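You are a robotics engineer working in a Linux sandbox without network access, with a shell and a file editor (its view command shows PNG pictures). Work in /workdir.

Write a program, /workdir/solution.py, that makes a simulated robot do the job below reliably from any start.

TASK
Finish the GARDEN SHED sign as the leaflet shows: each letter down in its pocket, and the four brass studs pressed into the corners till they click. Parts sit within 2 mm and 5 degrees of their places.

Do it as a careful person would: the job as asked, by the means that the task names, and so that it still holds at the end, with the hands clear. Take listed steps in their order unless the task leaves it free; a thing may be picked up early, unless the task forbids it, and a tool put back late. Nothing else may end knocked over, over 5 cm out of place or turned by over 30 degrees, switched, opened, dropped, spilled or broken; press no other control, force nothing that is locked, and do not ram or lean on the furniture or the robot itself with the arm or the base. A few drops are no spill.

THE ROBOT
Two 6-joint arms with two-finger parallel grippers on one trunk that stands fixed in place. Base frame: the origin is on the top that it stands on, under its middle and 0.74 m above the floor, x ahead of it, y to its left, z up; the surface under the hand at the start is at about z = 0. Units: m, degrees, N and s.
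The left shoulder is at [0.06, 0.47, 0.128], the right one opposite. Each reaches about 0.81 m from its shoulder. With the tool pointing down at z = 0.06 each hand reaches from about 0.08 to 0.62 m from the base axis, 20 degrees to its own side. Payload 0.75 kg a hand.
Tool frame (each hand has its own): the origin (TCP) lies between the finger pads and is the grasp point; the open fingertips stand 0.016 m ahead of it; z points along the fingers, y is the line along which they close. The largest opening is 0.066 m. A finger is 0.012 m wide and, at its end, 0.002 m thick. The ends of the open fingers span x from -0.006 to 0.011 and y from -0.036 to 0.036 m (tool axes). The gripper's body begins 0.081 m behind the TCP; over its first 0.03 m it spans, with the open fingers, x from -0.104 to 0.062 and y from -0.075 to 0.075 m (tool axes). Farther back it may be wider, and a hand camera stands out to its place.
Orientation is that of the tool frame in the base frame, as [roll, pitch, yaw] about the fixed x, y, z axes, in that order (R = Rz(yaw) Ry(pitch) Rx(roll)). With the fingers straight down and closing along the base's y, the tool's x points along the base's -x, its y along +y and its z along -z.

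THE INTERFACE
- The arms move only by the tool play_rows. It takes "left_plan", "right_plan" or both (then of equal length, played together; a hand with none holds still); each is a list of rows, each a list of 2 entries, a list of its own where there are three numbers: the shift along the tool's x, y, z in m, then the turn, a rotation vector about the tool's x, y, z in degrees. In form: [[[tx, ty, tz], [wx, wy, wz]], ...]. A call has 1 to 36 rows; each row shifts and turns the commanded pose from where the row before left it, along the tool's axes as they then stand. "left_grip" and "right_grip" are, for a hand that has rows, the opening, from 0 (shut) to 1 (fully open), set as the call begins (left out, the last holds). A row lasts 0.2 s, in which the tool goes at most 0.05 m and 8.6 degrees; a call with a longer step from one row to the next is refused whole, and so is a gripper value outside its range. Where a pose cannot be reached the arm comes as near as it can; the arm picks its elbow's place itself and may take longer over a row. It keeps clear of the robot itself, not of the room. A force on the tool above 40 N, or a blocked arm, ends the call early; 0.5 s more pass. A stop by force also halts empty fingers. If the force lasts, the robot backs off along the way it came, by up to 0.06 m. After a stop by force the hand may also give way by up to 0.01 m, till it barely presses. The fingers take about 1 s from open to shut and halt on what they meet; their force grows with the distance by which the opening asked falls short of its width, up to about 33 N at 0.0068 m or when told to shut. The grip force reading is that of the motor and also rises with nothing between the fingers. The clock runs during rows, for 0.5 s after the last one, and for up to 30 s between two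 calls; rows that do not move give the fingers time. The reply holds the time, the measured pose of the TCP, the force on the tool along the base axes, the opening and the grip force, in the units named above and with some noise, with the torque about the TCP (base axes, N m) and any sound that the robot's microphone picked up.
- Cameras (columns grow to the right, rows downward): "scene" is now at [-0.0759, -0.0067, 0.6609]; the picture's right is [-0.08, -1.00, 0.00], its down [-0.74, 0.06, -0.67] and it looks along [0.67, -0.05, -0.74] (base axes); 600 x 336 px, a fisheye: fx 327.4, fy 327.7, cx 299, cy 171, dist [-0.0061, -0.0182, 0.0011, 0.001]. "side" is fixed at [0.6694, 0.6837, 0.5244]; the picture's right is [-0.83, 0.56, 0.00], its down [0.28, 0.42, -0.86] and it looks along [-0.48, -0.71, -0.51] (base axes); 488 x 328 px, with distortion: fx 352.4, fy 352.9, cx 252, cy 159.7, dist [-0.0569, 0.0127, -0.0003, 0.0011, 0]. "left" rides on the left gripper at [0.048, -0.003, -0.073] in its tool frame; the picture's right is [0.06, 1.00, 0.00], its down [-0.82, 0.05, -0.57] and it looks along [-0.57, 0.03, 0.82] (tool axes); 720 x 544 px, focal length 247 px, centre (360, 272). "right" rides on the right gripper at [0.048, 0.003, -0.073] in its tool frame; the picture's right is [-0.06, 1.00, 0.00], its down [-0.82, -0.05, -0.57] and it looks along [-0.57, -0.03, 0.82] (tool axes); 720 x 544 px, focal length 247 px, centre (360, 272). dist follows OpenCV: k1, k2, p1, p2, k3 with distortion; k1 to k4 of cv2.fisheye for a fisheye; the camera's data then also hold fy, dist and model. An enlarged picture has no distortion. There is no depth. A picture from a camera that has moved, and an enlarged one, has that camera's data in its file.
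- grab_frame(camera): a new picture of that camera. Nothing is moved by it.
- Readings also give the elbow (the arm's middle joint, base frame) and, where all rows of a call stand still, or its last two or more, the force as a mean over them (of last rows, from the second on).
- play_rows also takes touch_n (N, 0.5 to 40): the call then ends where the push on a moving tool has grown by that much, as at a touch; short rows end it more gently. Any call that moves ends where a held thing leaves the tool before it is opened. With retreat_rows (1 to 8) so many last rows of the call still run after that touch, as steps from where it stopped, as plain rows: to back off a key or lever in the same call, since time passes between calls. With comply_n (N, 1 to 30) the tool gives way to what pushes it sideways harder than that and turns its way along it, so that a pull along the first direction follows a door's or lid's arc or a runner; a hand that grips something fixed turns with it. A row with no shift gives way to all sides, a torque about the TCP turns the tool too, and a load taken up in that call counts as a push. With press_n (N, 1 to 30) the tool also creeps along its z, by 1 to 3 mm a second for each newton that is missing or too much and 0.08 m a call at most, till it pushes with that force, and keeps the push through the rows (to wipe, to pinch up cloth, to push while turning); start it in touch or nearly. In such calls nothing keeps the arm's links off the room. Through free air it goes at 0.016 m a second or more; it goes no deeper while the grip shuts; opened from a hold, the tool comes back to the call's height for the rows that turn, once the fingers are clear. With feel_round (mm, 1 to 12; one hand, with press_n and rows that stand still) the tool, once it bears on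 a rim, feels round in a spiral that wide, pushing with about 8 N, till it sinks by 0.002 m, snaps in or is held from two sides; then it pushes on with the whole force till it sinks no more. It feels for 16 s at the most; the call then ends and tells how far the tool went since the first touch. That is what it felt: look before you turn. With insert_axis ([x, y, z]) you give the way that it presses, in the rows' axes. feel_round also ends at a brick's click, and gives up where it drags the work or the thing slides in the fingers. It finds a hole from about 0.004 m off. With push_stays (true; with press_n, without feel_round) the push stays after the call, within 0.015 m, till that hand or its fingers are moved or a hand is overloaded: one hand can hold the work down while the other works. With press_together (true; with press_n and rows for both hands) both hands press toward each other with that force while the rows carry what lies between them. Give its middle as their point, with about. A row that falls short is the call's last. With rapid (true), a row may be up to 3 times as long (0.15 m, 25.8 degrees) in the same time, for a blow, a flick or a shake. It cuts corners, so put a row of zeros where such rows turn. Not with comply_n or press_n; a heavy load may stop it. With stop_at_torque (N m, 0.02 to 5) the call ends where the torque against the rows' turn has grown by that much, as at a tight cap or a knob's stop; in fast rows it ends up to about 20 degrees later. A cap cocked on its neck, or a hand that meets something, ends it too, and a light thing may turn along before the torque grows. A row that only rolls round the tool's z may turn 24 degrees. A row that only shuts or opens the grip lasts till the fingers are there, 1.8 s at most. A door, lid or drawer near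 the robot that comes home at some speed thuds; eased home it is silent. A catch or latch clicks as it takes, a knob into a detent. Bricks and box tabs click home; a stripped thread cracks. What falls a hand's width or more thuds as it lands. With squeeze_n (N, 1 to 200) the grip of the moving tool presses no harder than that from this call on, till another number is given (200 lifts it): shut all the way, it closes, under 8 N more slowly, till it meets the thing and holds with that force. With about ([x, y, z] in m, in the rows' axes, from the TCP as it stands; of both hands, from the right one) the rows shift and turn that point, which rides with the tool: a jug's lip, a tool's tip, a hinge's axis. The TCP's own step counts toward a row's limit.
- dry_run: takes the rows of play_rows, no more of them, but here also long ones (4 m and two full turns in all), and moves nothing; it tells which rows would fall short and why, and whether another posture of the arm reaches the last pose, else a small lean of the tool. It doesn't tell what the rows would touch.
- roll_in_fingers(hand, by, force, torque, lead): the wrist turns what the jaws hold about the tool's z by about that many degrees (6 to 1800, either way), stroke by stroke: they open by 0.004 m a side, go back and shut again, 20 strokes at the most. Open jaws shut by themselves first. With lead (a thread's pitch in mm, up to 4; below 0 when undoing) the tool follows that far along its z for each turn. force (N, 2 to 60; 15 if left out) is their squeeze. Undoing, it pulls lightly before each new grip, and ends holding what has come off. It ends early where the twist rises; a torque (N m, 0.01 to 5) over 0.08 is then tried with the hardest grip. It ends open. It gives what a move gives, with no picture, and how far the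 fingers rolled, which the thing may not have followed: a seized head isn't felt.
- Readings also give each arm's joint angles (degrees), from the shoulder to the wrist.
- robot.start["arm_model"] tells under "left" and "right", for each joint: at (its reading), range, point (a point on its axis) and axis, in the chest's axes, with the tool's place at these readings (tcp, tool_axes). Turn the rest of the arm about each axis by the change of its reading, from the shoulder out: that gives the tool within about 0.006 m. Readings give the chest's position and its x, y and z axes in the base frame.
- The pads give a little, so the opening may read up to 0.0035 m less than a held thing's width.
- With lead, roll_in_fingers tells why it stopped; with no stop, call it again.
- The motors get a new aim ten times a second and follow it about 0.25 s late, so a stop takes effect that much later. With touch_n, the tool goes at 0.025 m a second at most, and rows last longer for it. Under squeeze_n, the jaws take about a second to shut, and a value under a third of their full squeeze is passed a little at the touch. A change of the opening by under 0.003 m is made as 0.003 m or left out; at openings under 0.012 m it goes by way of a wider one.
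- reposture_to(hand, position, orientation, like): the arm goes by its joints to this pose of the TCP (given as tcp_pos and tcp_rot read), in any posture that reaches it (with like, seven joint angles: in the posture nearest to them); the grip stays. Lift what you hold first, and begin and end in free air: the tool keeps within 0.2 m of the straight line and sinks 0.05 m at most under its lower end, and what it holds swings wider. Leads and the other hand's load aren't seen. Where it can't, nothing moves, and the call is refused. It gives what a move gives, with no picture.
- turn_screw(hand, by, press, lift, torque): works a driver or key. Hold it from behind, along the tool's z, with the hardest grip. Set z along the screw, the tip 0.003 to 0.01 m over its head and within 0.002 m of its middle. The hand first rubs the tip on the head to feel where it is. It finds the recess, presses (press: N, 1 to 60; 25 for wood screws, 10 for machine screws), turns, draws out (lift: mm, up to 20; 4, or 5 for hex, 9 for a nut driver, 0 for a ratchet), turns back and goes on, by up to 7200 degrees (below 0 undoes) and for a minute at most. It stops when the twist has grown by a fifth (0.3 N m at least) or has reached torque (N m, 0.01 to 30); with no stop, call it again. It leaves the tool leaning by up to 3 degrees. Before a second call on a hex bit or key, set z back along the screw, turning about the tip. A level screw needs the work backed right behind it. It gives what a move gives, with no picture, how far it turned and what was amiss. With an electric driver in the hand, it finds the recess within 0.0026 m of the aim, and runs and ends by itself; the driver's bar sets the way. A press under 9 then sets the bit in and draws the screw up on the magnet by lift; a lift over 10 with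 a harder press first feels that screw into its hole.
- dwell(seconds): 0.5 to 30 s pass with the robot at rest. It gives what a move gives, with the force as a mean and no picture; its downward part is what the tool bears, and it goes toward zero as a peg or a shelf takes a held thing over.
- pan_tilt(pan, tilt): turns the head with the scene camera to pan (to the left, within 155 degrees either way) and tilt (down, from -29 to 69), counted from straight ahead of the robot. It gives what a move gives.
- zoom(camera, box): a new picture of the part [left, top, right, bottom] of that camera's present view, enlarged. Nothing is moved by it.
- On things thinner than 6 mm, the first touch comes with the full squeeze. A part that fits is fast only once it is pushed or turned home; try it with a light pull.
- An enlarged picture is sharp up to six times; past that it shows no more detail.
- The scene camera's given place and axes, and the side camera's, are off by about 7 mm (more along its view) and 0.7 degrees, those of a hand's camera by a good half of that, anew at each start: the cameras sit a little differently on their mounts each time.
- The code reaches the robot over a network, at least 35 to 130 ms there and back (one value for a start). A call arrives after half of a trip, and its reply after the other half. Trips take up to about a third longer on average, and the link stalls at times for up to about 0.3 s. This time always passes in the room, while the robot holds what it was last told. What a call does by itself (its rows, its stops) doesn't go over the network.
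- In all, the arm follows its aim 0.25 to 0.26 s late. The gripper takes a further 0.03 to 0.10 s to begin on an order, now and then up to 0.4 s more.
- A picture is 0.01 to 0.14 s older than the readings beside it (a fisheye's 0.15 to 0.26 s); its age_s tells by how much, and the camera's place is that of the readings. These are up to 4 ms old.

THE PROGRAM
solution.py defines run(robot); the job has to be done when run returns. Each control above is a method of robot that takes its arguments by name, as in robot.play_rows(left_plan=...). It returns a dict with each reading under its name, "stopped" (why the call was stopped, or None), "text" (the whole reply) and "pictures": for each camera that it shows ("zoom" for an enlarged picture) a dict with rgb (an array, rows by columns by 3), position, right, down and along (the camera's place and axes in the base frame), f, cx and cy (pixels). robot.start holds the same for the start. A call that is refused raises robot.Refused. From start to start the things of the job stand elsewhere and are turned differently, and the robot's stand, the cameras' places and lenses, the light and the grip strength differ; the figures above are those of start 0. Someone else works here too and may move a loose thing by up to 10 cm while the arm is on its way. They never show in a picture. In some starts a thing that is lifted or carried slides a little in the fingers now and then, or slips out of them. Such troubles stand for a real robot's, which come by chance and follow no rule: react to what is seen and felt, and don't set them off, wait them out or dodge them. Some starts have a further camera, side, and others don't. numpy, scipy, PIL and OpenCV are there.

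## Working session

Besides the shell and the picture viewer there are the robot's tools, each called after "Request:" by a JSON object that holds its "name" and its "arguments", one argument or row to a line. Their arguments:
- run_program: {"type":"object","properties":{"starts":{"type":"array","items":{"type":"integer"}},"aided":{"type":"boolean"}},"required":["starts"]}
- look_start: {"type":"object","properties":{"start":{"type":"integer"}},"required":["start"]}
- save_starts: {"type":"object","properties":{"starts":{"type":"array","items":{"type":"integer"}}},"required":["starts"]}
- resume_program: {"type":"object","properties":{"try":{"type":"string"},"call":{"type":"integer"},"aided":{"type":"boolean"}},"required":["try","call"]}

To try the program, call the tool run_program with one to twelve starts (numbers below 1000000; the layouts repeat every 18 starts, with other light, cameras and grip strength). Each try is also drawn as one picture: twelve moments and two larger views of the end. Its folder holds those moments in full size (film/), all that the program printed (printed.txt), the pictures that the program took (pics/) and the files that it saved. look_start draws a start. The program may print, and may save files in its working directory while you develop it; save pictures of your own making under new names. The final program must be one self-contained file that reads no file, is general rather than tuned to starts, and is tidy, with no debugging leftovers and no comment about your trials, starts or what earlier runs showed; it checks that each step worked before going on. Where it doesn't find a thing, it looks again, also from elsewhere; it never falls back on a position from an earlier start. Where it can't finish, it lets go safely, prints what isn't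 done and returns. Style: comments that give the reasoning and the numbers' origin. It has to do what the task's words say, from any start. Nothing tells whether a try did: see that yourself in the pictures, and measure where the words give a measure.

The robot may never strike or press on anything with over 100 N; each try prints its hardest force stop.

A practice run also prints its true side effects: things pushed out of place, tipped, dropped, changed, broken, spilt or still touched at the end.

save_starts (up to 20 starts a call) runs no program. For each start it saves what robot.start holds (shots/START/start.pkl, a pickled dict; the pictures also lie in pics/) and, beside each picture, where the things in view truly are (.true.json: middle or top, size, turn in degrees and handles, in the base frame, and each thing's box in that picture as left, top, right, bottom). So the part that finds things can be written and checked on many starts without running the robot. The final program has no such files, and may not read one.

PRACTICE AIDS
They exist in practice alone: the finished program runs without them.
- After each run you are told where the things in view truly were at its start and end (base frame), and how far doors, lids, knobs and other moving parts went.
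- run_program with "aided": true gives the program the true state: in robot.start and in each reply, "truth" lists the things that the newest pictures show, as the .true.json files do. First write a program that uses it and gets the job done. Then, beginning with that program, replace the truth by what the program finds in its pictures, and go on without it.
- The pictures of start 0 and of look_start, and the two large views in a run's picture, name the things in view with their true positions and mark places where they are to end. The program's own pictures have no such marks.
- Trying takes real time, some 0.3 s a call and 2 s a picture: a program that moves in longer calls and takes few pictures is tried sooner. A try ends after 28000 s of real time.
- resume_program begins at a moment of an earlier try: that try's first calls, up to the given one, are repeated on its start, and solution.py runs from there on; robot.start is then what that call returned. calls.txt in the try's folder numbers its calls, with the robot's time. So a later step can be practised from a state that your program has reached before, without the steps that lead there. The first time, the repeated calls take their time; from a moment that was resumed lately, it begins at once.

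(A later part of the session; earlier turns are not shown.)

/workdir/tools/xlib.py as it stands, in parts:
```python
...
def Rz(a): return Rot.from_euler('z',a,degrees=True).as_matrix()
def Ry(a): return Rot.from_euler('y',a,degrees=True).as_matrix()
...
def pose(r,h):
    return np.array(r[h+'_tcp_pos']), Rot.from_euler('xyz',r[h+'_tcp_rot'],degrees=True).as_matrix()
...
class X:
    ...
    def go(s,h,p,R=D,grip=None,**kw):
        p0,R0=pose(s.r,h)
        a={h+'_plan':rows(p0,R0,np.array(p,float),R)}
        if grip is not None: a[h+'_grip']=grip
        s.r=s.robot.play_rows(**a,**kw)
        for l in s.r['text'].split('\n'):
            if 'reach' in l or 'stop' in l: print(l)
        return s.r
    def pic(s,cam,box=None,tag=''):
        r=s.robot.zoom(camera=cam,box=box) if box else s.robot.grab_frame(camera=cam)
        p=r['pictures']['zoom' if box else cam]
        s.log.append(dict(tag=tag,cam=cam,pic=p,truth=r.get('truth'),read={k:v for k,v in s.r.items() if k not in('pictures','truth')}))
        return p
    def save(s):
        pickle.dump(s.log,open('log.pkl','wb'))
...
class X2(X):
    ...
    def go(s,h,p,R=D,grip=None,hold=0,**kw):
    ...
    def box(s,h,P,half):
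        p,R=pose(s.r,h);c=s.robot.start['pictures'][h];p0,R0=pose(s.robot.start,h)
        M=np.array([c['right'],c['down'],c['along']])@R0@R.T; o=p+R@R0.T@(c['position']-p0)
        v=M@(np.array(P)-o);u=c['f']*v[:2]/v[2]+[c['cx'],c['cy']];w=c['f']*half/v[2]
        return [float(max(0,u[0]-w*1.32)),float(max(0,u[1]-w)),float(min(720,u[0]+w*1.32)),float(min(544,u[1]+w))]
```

View /workdir/v/a.png

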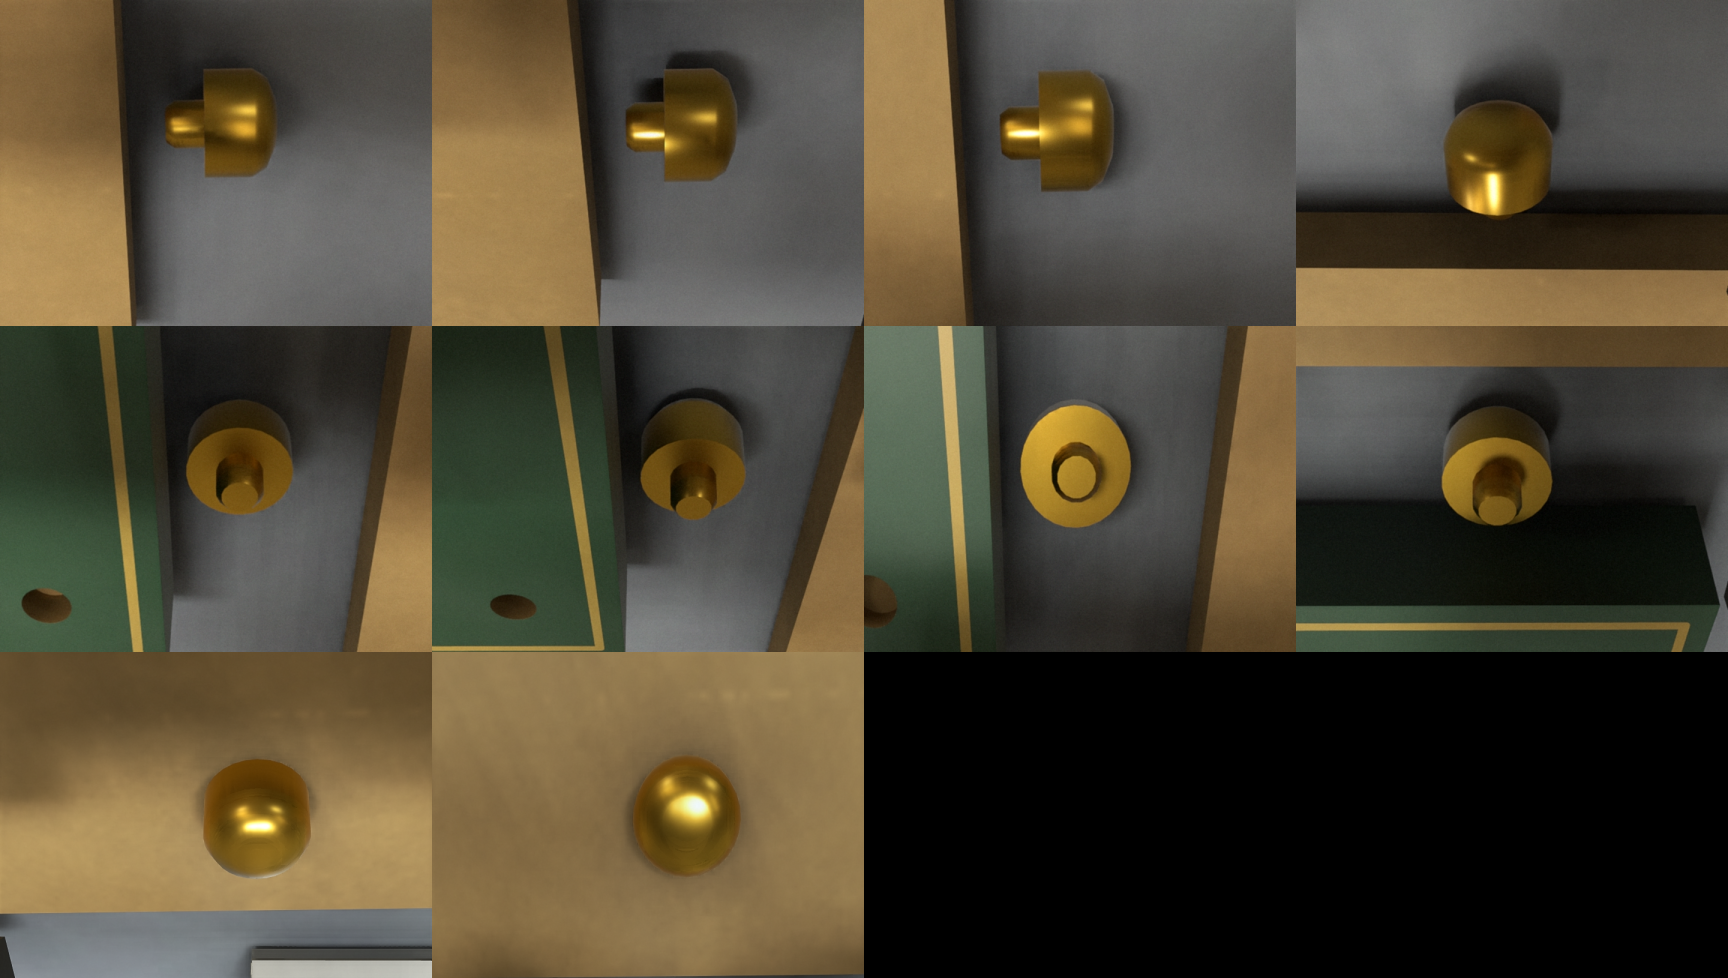

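View /workdir/v/b.png

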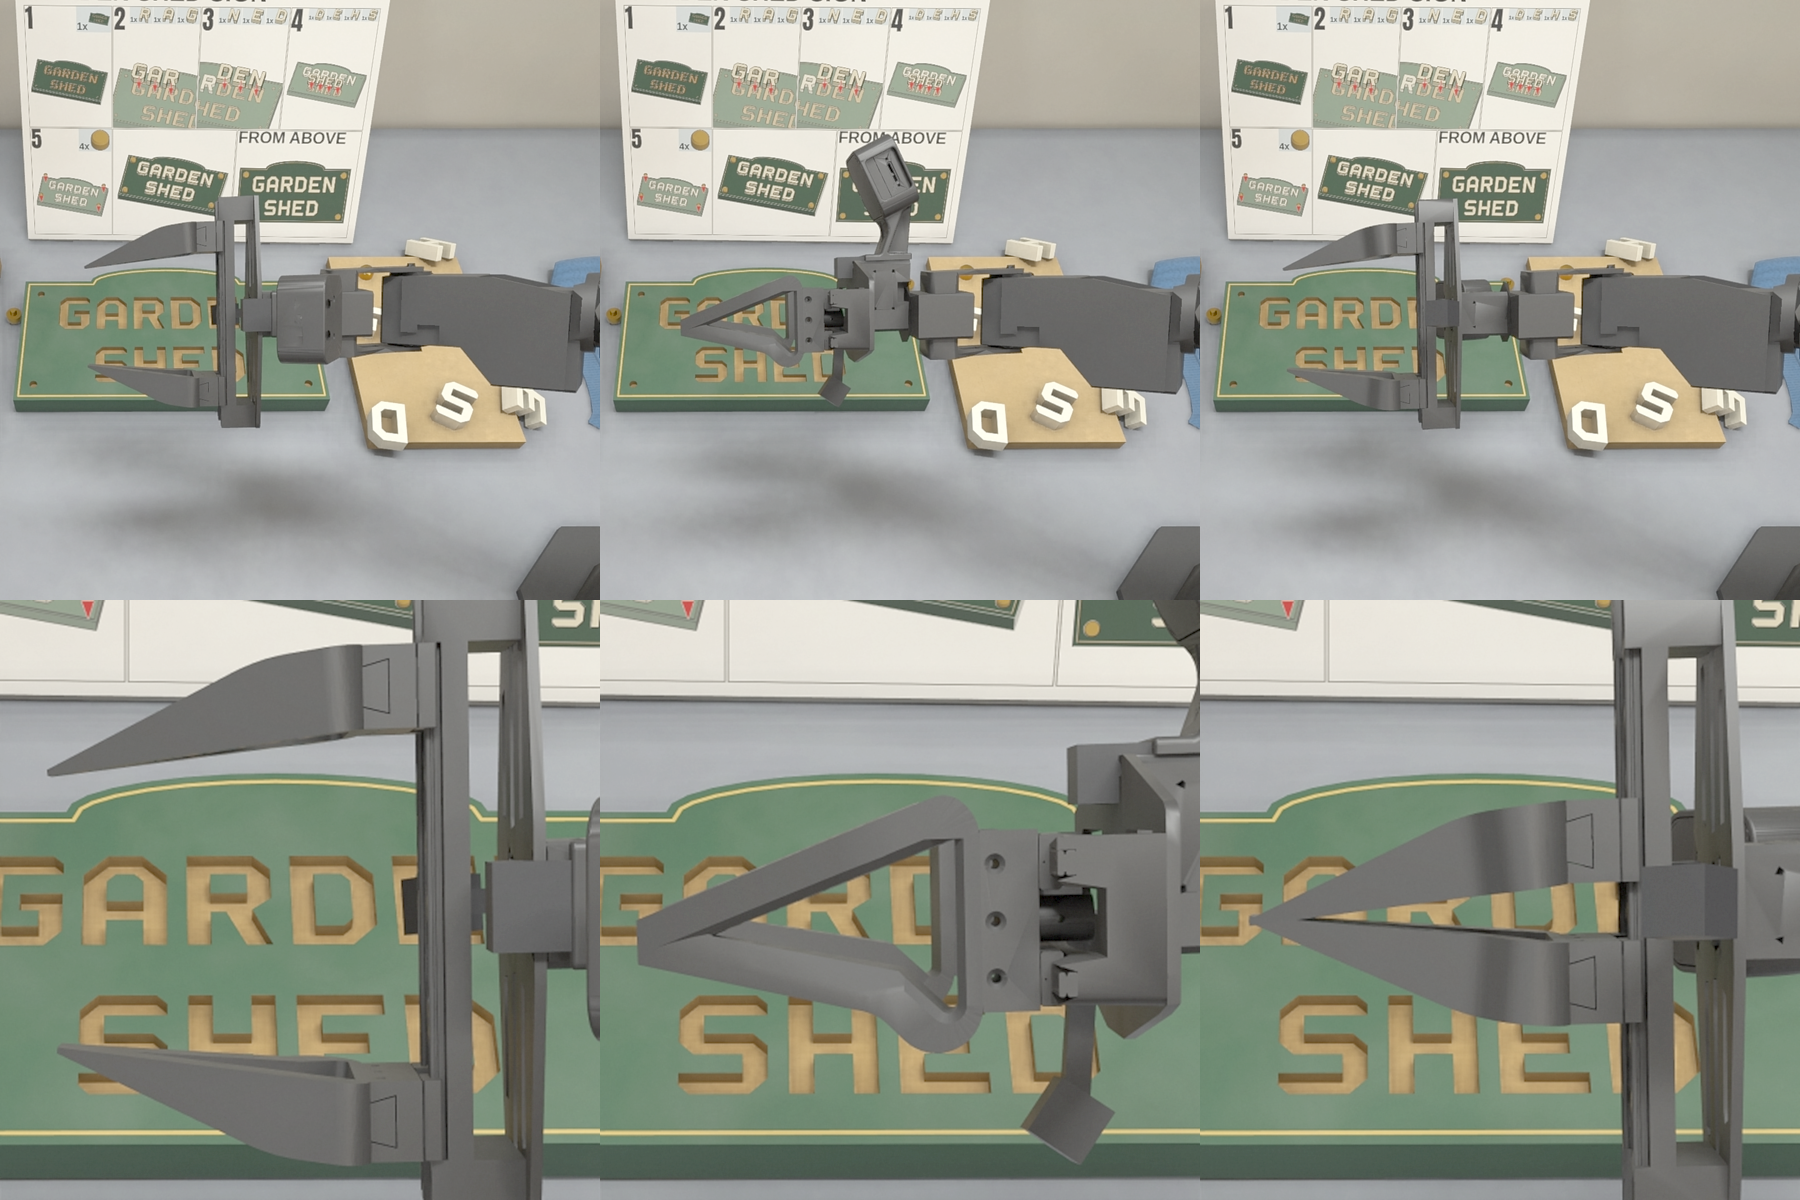

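```bash
cd /workdir; python3 -c "
import cv2,numpy as np,pickle
L=pickle.load(open('runs/005_start0/log.pkl','rb'))
a=[l['pic']['rgb'][:,:,::-1] for l in L if l['tag'] in ('fing',)]
g=lambda x:(255*(x/255.)**0.5).astype(np.uint8)
cv2.imwrite('v/b.png',g(np.vstack([np.hstack([a[0],a[1]]),np.hstack([a[4],a[5]]),np.hstack([a[10],a[11]])])))
for l in L:
  if l['tag']=='fing': print({k:v for k,v in l['pic'].items() if k in('f','cx','cy')})
"
```

```text
{'f': 247.3, 'cx': 360.0, 'cy': 272.0}
{'f': 741.9, 'cx': 360.0, 'cy': 366.5}
{'f': 247.3, 'cx': 360.0, 'cy': 272.0}
{'f': 741.9, 'cx': 360.0, 'cy': 366.5}
{'f': 247.3, 'cx': 360.0, 'cy': 272.0}
{'f': 741.9, 'cx': 360.0, 'cy': 366.5}
{'f': 247.3, 'cx': 360.0, 'cy': 272.0}
{'f': 741.9, 'cx': 360.0, 'cy': 366.5}
{'f': 247.3, 'cx': 360.0, 'cy': 272.0}
{'f': 741.9, 'cx': 360.0, 'cy': 366.5}
{'f': 247.3, 'cx': 360.0, 'cy': 272.0}
{'f': 741.9, 'cx': 360.0, 'cy': 366.5}
```

View /workdir/v/b.png

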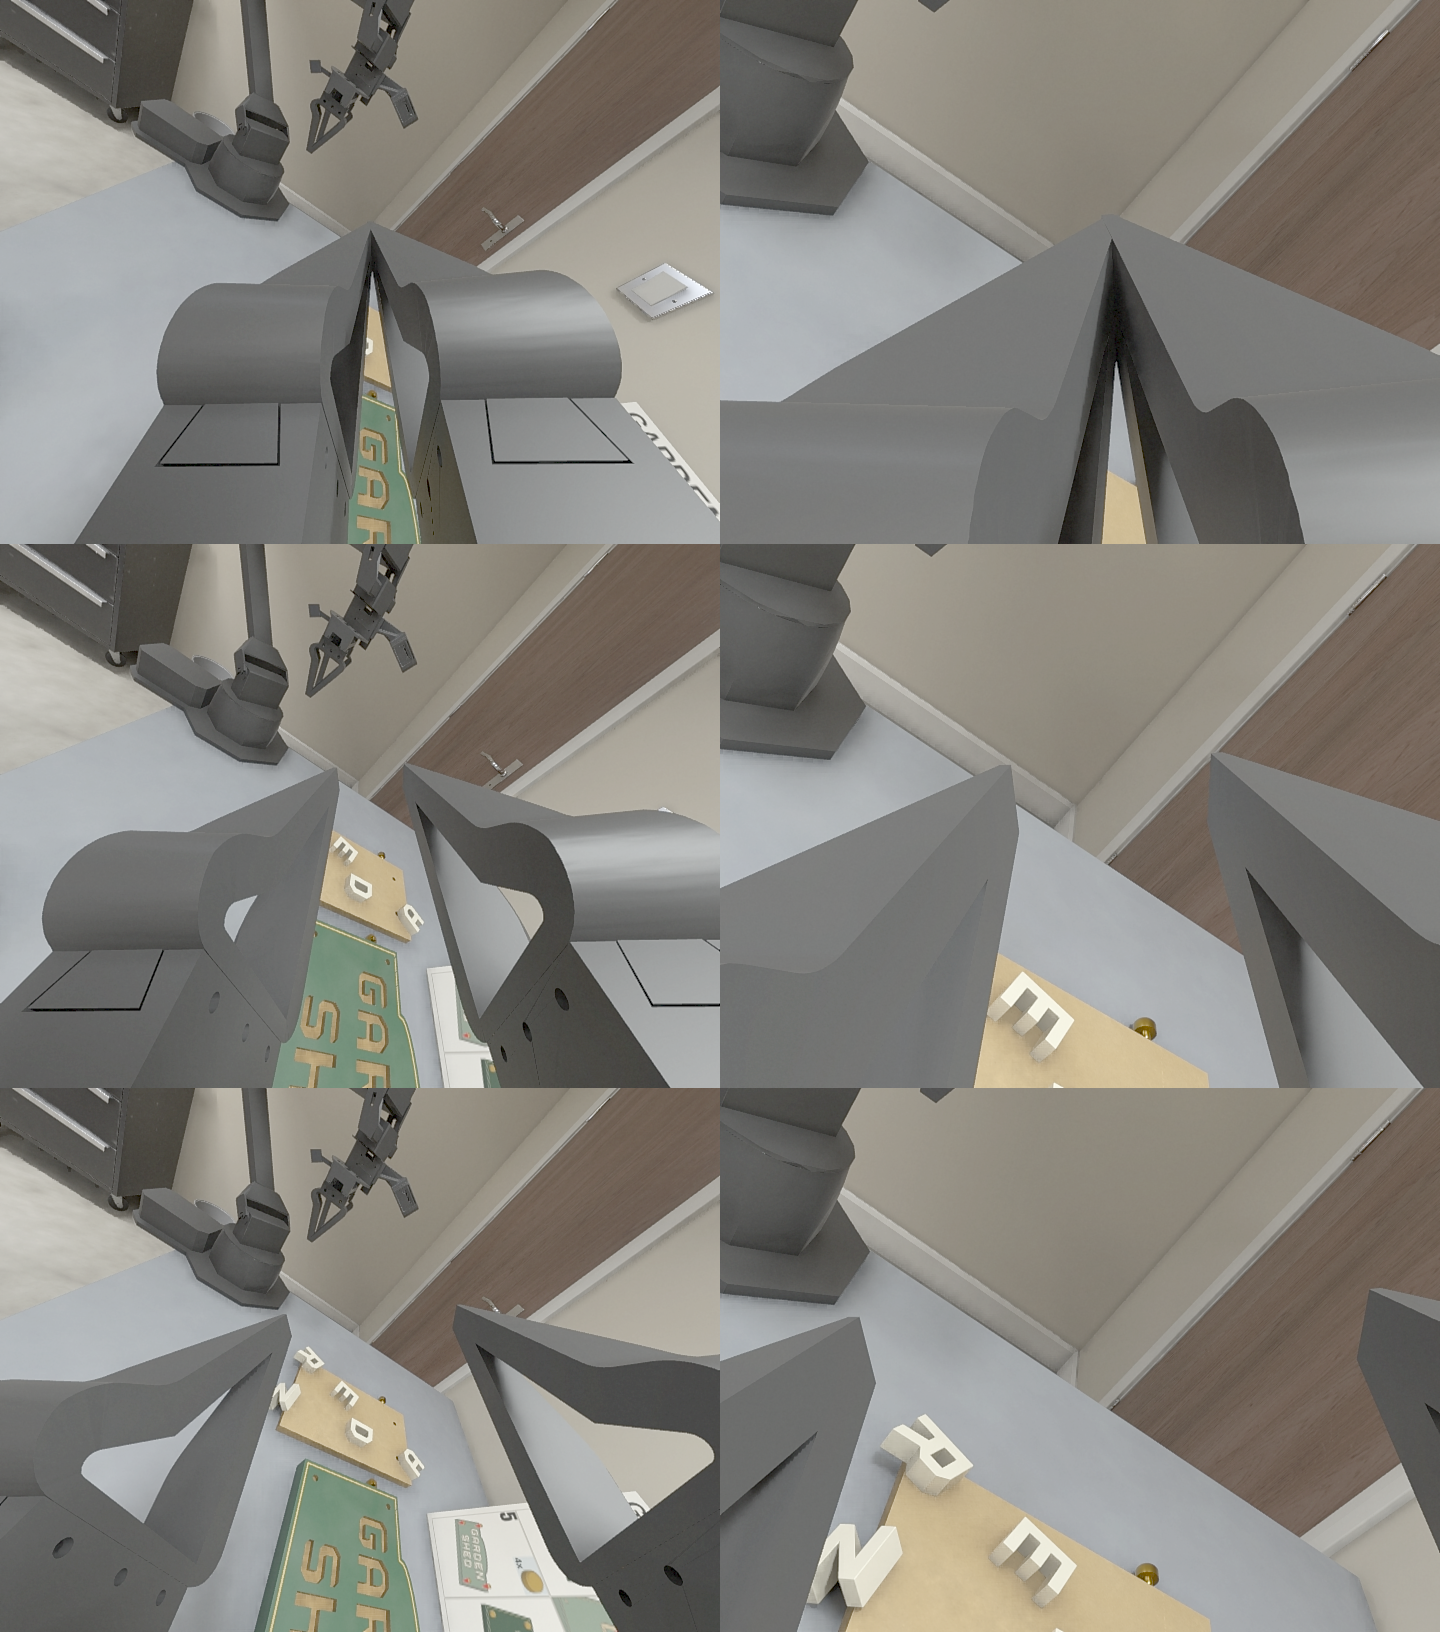

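```bash
cd /workdir; python3 -c "
import cv2,numpy as np,pickle
import sys;sys.path.insert(0,'tools')
from xlib import *
rows=[]
for s in range(18):
    st=pickle.load(open(f'shots/{s}/start.pkl','rb'))
    for h in('left','right'):
        c=st['pictures'][h];p,R=pose(st,h)
        if s<5: print(s,h,c['f'],R.T@(c['position']-p),R.T@c['right'],R.T@c['along'],st[h+'_opening'])
        im=c['rgb'][180:290,220:500,::-1].copy()
        cv2.line(im,(0,45),(280,45),(0,255,255));cv2.line(im,(140,0),(140,110),(0,255,255))
        rows.append(im)
cv2.imwrite('v/a.png',np.vstack([np.hstack(rows[i*6:i*6+6]) for i in range(6)]))
"
```

```text
0 left 247.3 [ 0.0476 -0.0033 -0.0728] [ 0.0614  0.9981 -0.0001] [-0.5728  0.0354  0.8189] 0.066
0 right 247.3 [ 0.0473  0.0014 -0.0728] [-0.0576  0.9984 -0.0004] [-0.5731 -0.0328  0.8188] 0.066
1 left 247.3 [ 0.0475 -0.0035 -0.0726] [ 0.0588  0.9982 -0.0005] [-0.5746  0.0343  0.8177] 0.066
1 right 247.3 [ 0.0473  0.0015 -0.0728] [-0.06    0.9983 -0.0008] [-0.5737 -0.0338  0.8184] 0.066
2 left 247.3 [ 0.0474 -0.0034 -0.0726] [ 0.0612  0.9982 -0.0017] [-0.5726  0.0364  0.8191] 0.0659
2 right 247.3 [ 0.0466  0.001  -0.0717] [-0.059   0.9982 -0.0018] [-0.5729 -0.0324  0.8189] 0.0659
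3 left 247.3 [ 0.0475 -0.0033 -0.0726] [0.0599 0.9982 0.0004] [-0.5737  0.0342  0.8183] 0.0659
3 right 247.3 [ 0.0476  0.0014 -0.0728] [-0.0597  0.9982  0.0001] [-0.5747 -0.0345  0.8176] 0.0659
4 left 247.3 [ 0.0477 -0.0035 -0.0728] [0.0591 0.9983 0.0012] [-0.5744  0.0332  0.818 ] 0.066
4 right 247.3 [ 0.0474  0.0013 -0.0725] [-0.0605  0.9982  0.0012] [-0.5743 -0.0357  0.8179] 0.066
```

View /workdir/v/a.png

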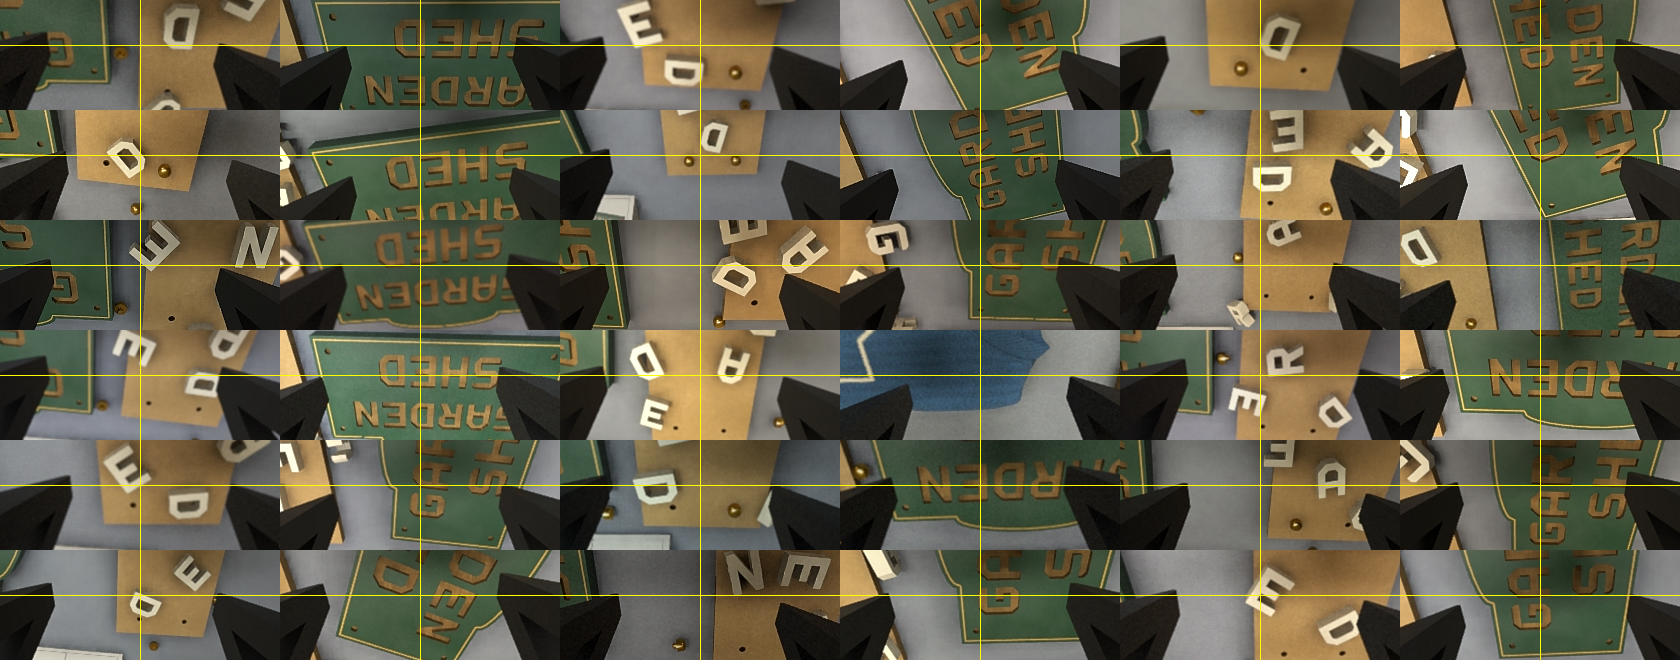

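```bash
cd /workdir; cat tools/xlib.py > solution.py; cat >> solution.py <<'E'
def fish(c,P):
    v=np.array([c['right'],c['down'],c['along']])@(np.array(P)-c['position']);r=np.hypot(*v[:2]);th=np.arctan2(r,v[2]);k=c['dist']
    return np.array([c['cx'],c['cy']])+c['f']*th*(1+k[0]*th**2+k[1]*th**4)*v[:2]/r
def aim(h,P,dist,az,tilt):
    # tool pose whose camera sees P 14 degrees off the tool axis
    R=Rz(az)@Ry(-tilt)@D
    v=np.array([-np.sin(np.radians(14)),0,np.cos(np.radians(14))])
    return np.array(P)-R@(v*dist+[0.048,0,-0.073]),R
def run(robot):
    x=X2(robot);t=time.time()
    for h,s in(('left',1),('right',-1)):
        x.go(h,[0.25,s*0.52,0.25])
    robot.pan_tilt(pan=0,tilt=56)
    c=x.pic('scene',tag='scene')
    for P,half in (([0.35,0,0],150),([0.36,0.27,0],85),([0.35,-0.03,0],85),([0.36,-0.31,0],85)):
        u=fish(c,P);x.pic('scene',[u[0]-half,max(0,u[1]-half),u[0]+half,min(336,u[1]+half)],tag='scene')
    print('t',time.time()-t)
    for h,s in(('left',1),('right',-1)):
        x.pic(h,[240,150,480,331],tag='fing')
    T=[]
    for l in x.log:
        tr=l['truth']
        for th in (tr['things'] if isinstance(tr,dict) else tr):
            th={k:v for k,v in th.items() if k!='box'}
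            if th not in T:T.append(th)
    pickle.dump(T,open('truth.pkl','wb'))
    pl=[th for th in T if 'plaque' in th['name']][0]['centre']
    for h,s in(('left',1),('right',-1)):
        todo=[th for th in T if ('stud' in th['name'] or 'cut' in th['name'] and th['tilt']>0) and s*(th['centre'][1]-pl[1])>0]
        for P in ([0.3,s*0.3,0.02],[0.45,s*0.3,0.02]):
            az=np.degrees(np.arctan2(P[1]-s*0.47,P[0]-0.06))
            x.go(h,*aim(h,P,0.27,0,0),hold=1);x.pic(h,tag='board')
        for th in todo:
            P=th['centre'];az=np.degrees(np.arctan2(P[1]-s*0.47,P[0]-0.06))
            x.go(h,*aim(h,P,0.19,az,15 if np.hypot(P[1]-s*0.47,P[0]-0.06)>0.45 else 0),hold=1)
            x.pic(h,x.box(h,P,0.05),tag=th)
        x.go(h,[0.25,s*0.52,0.25])
    x.save()
    print('t',time.time()-t)
E
```

```text
(no output)
```

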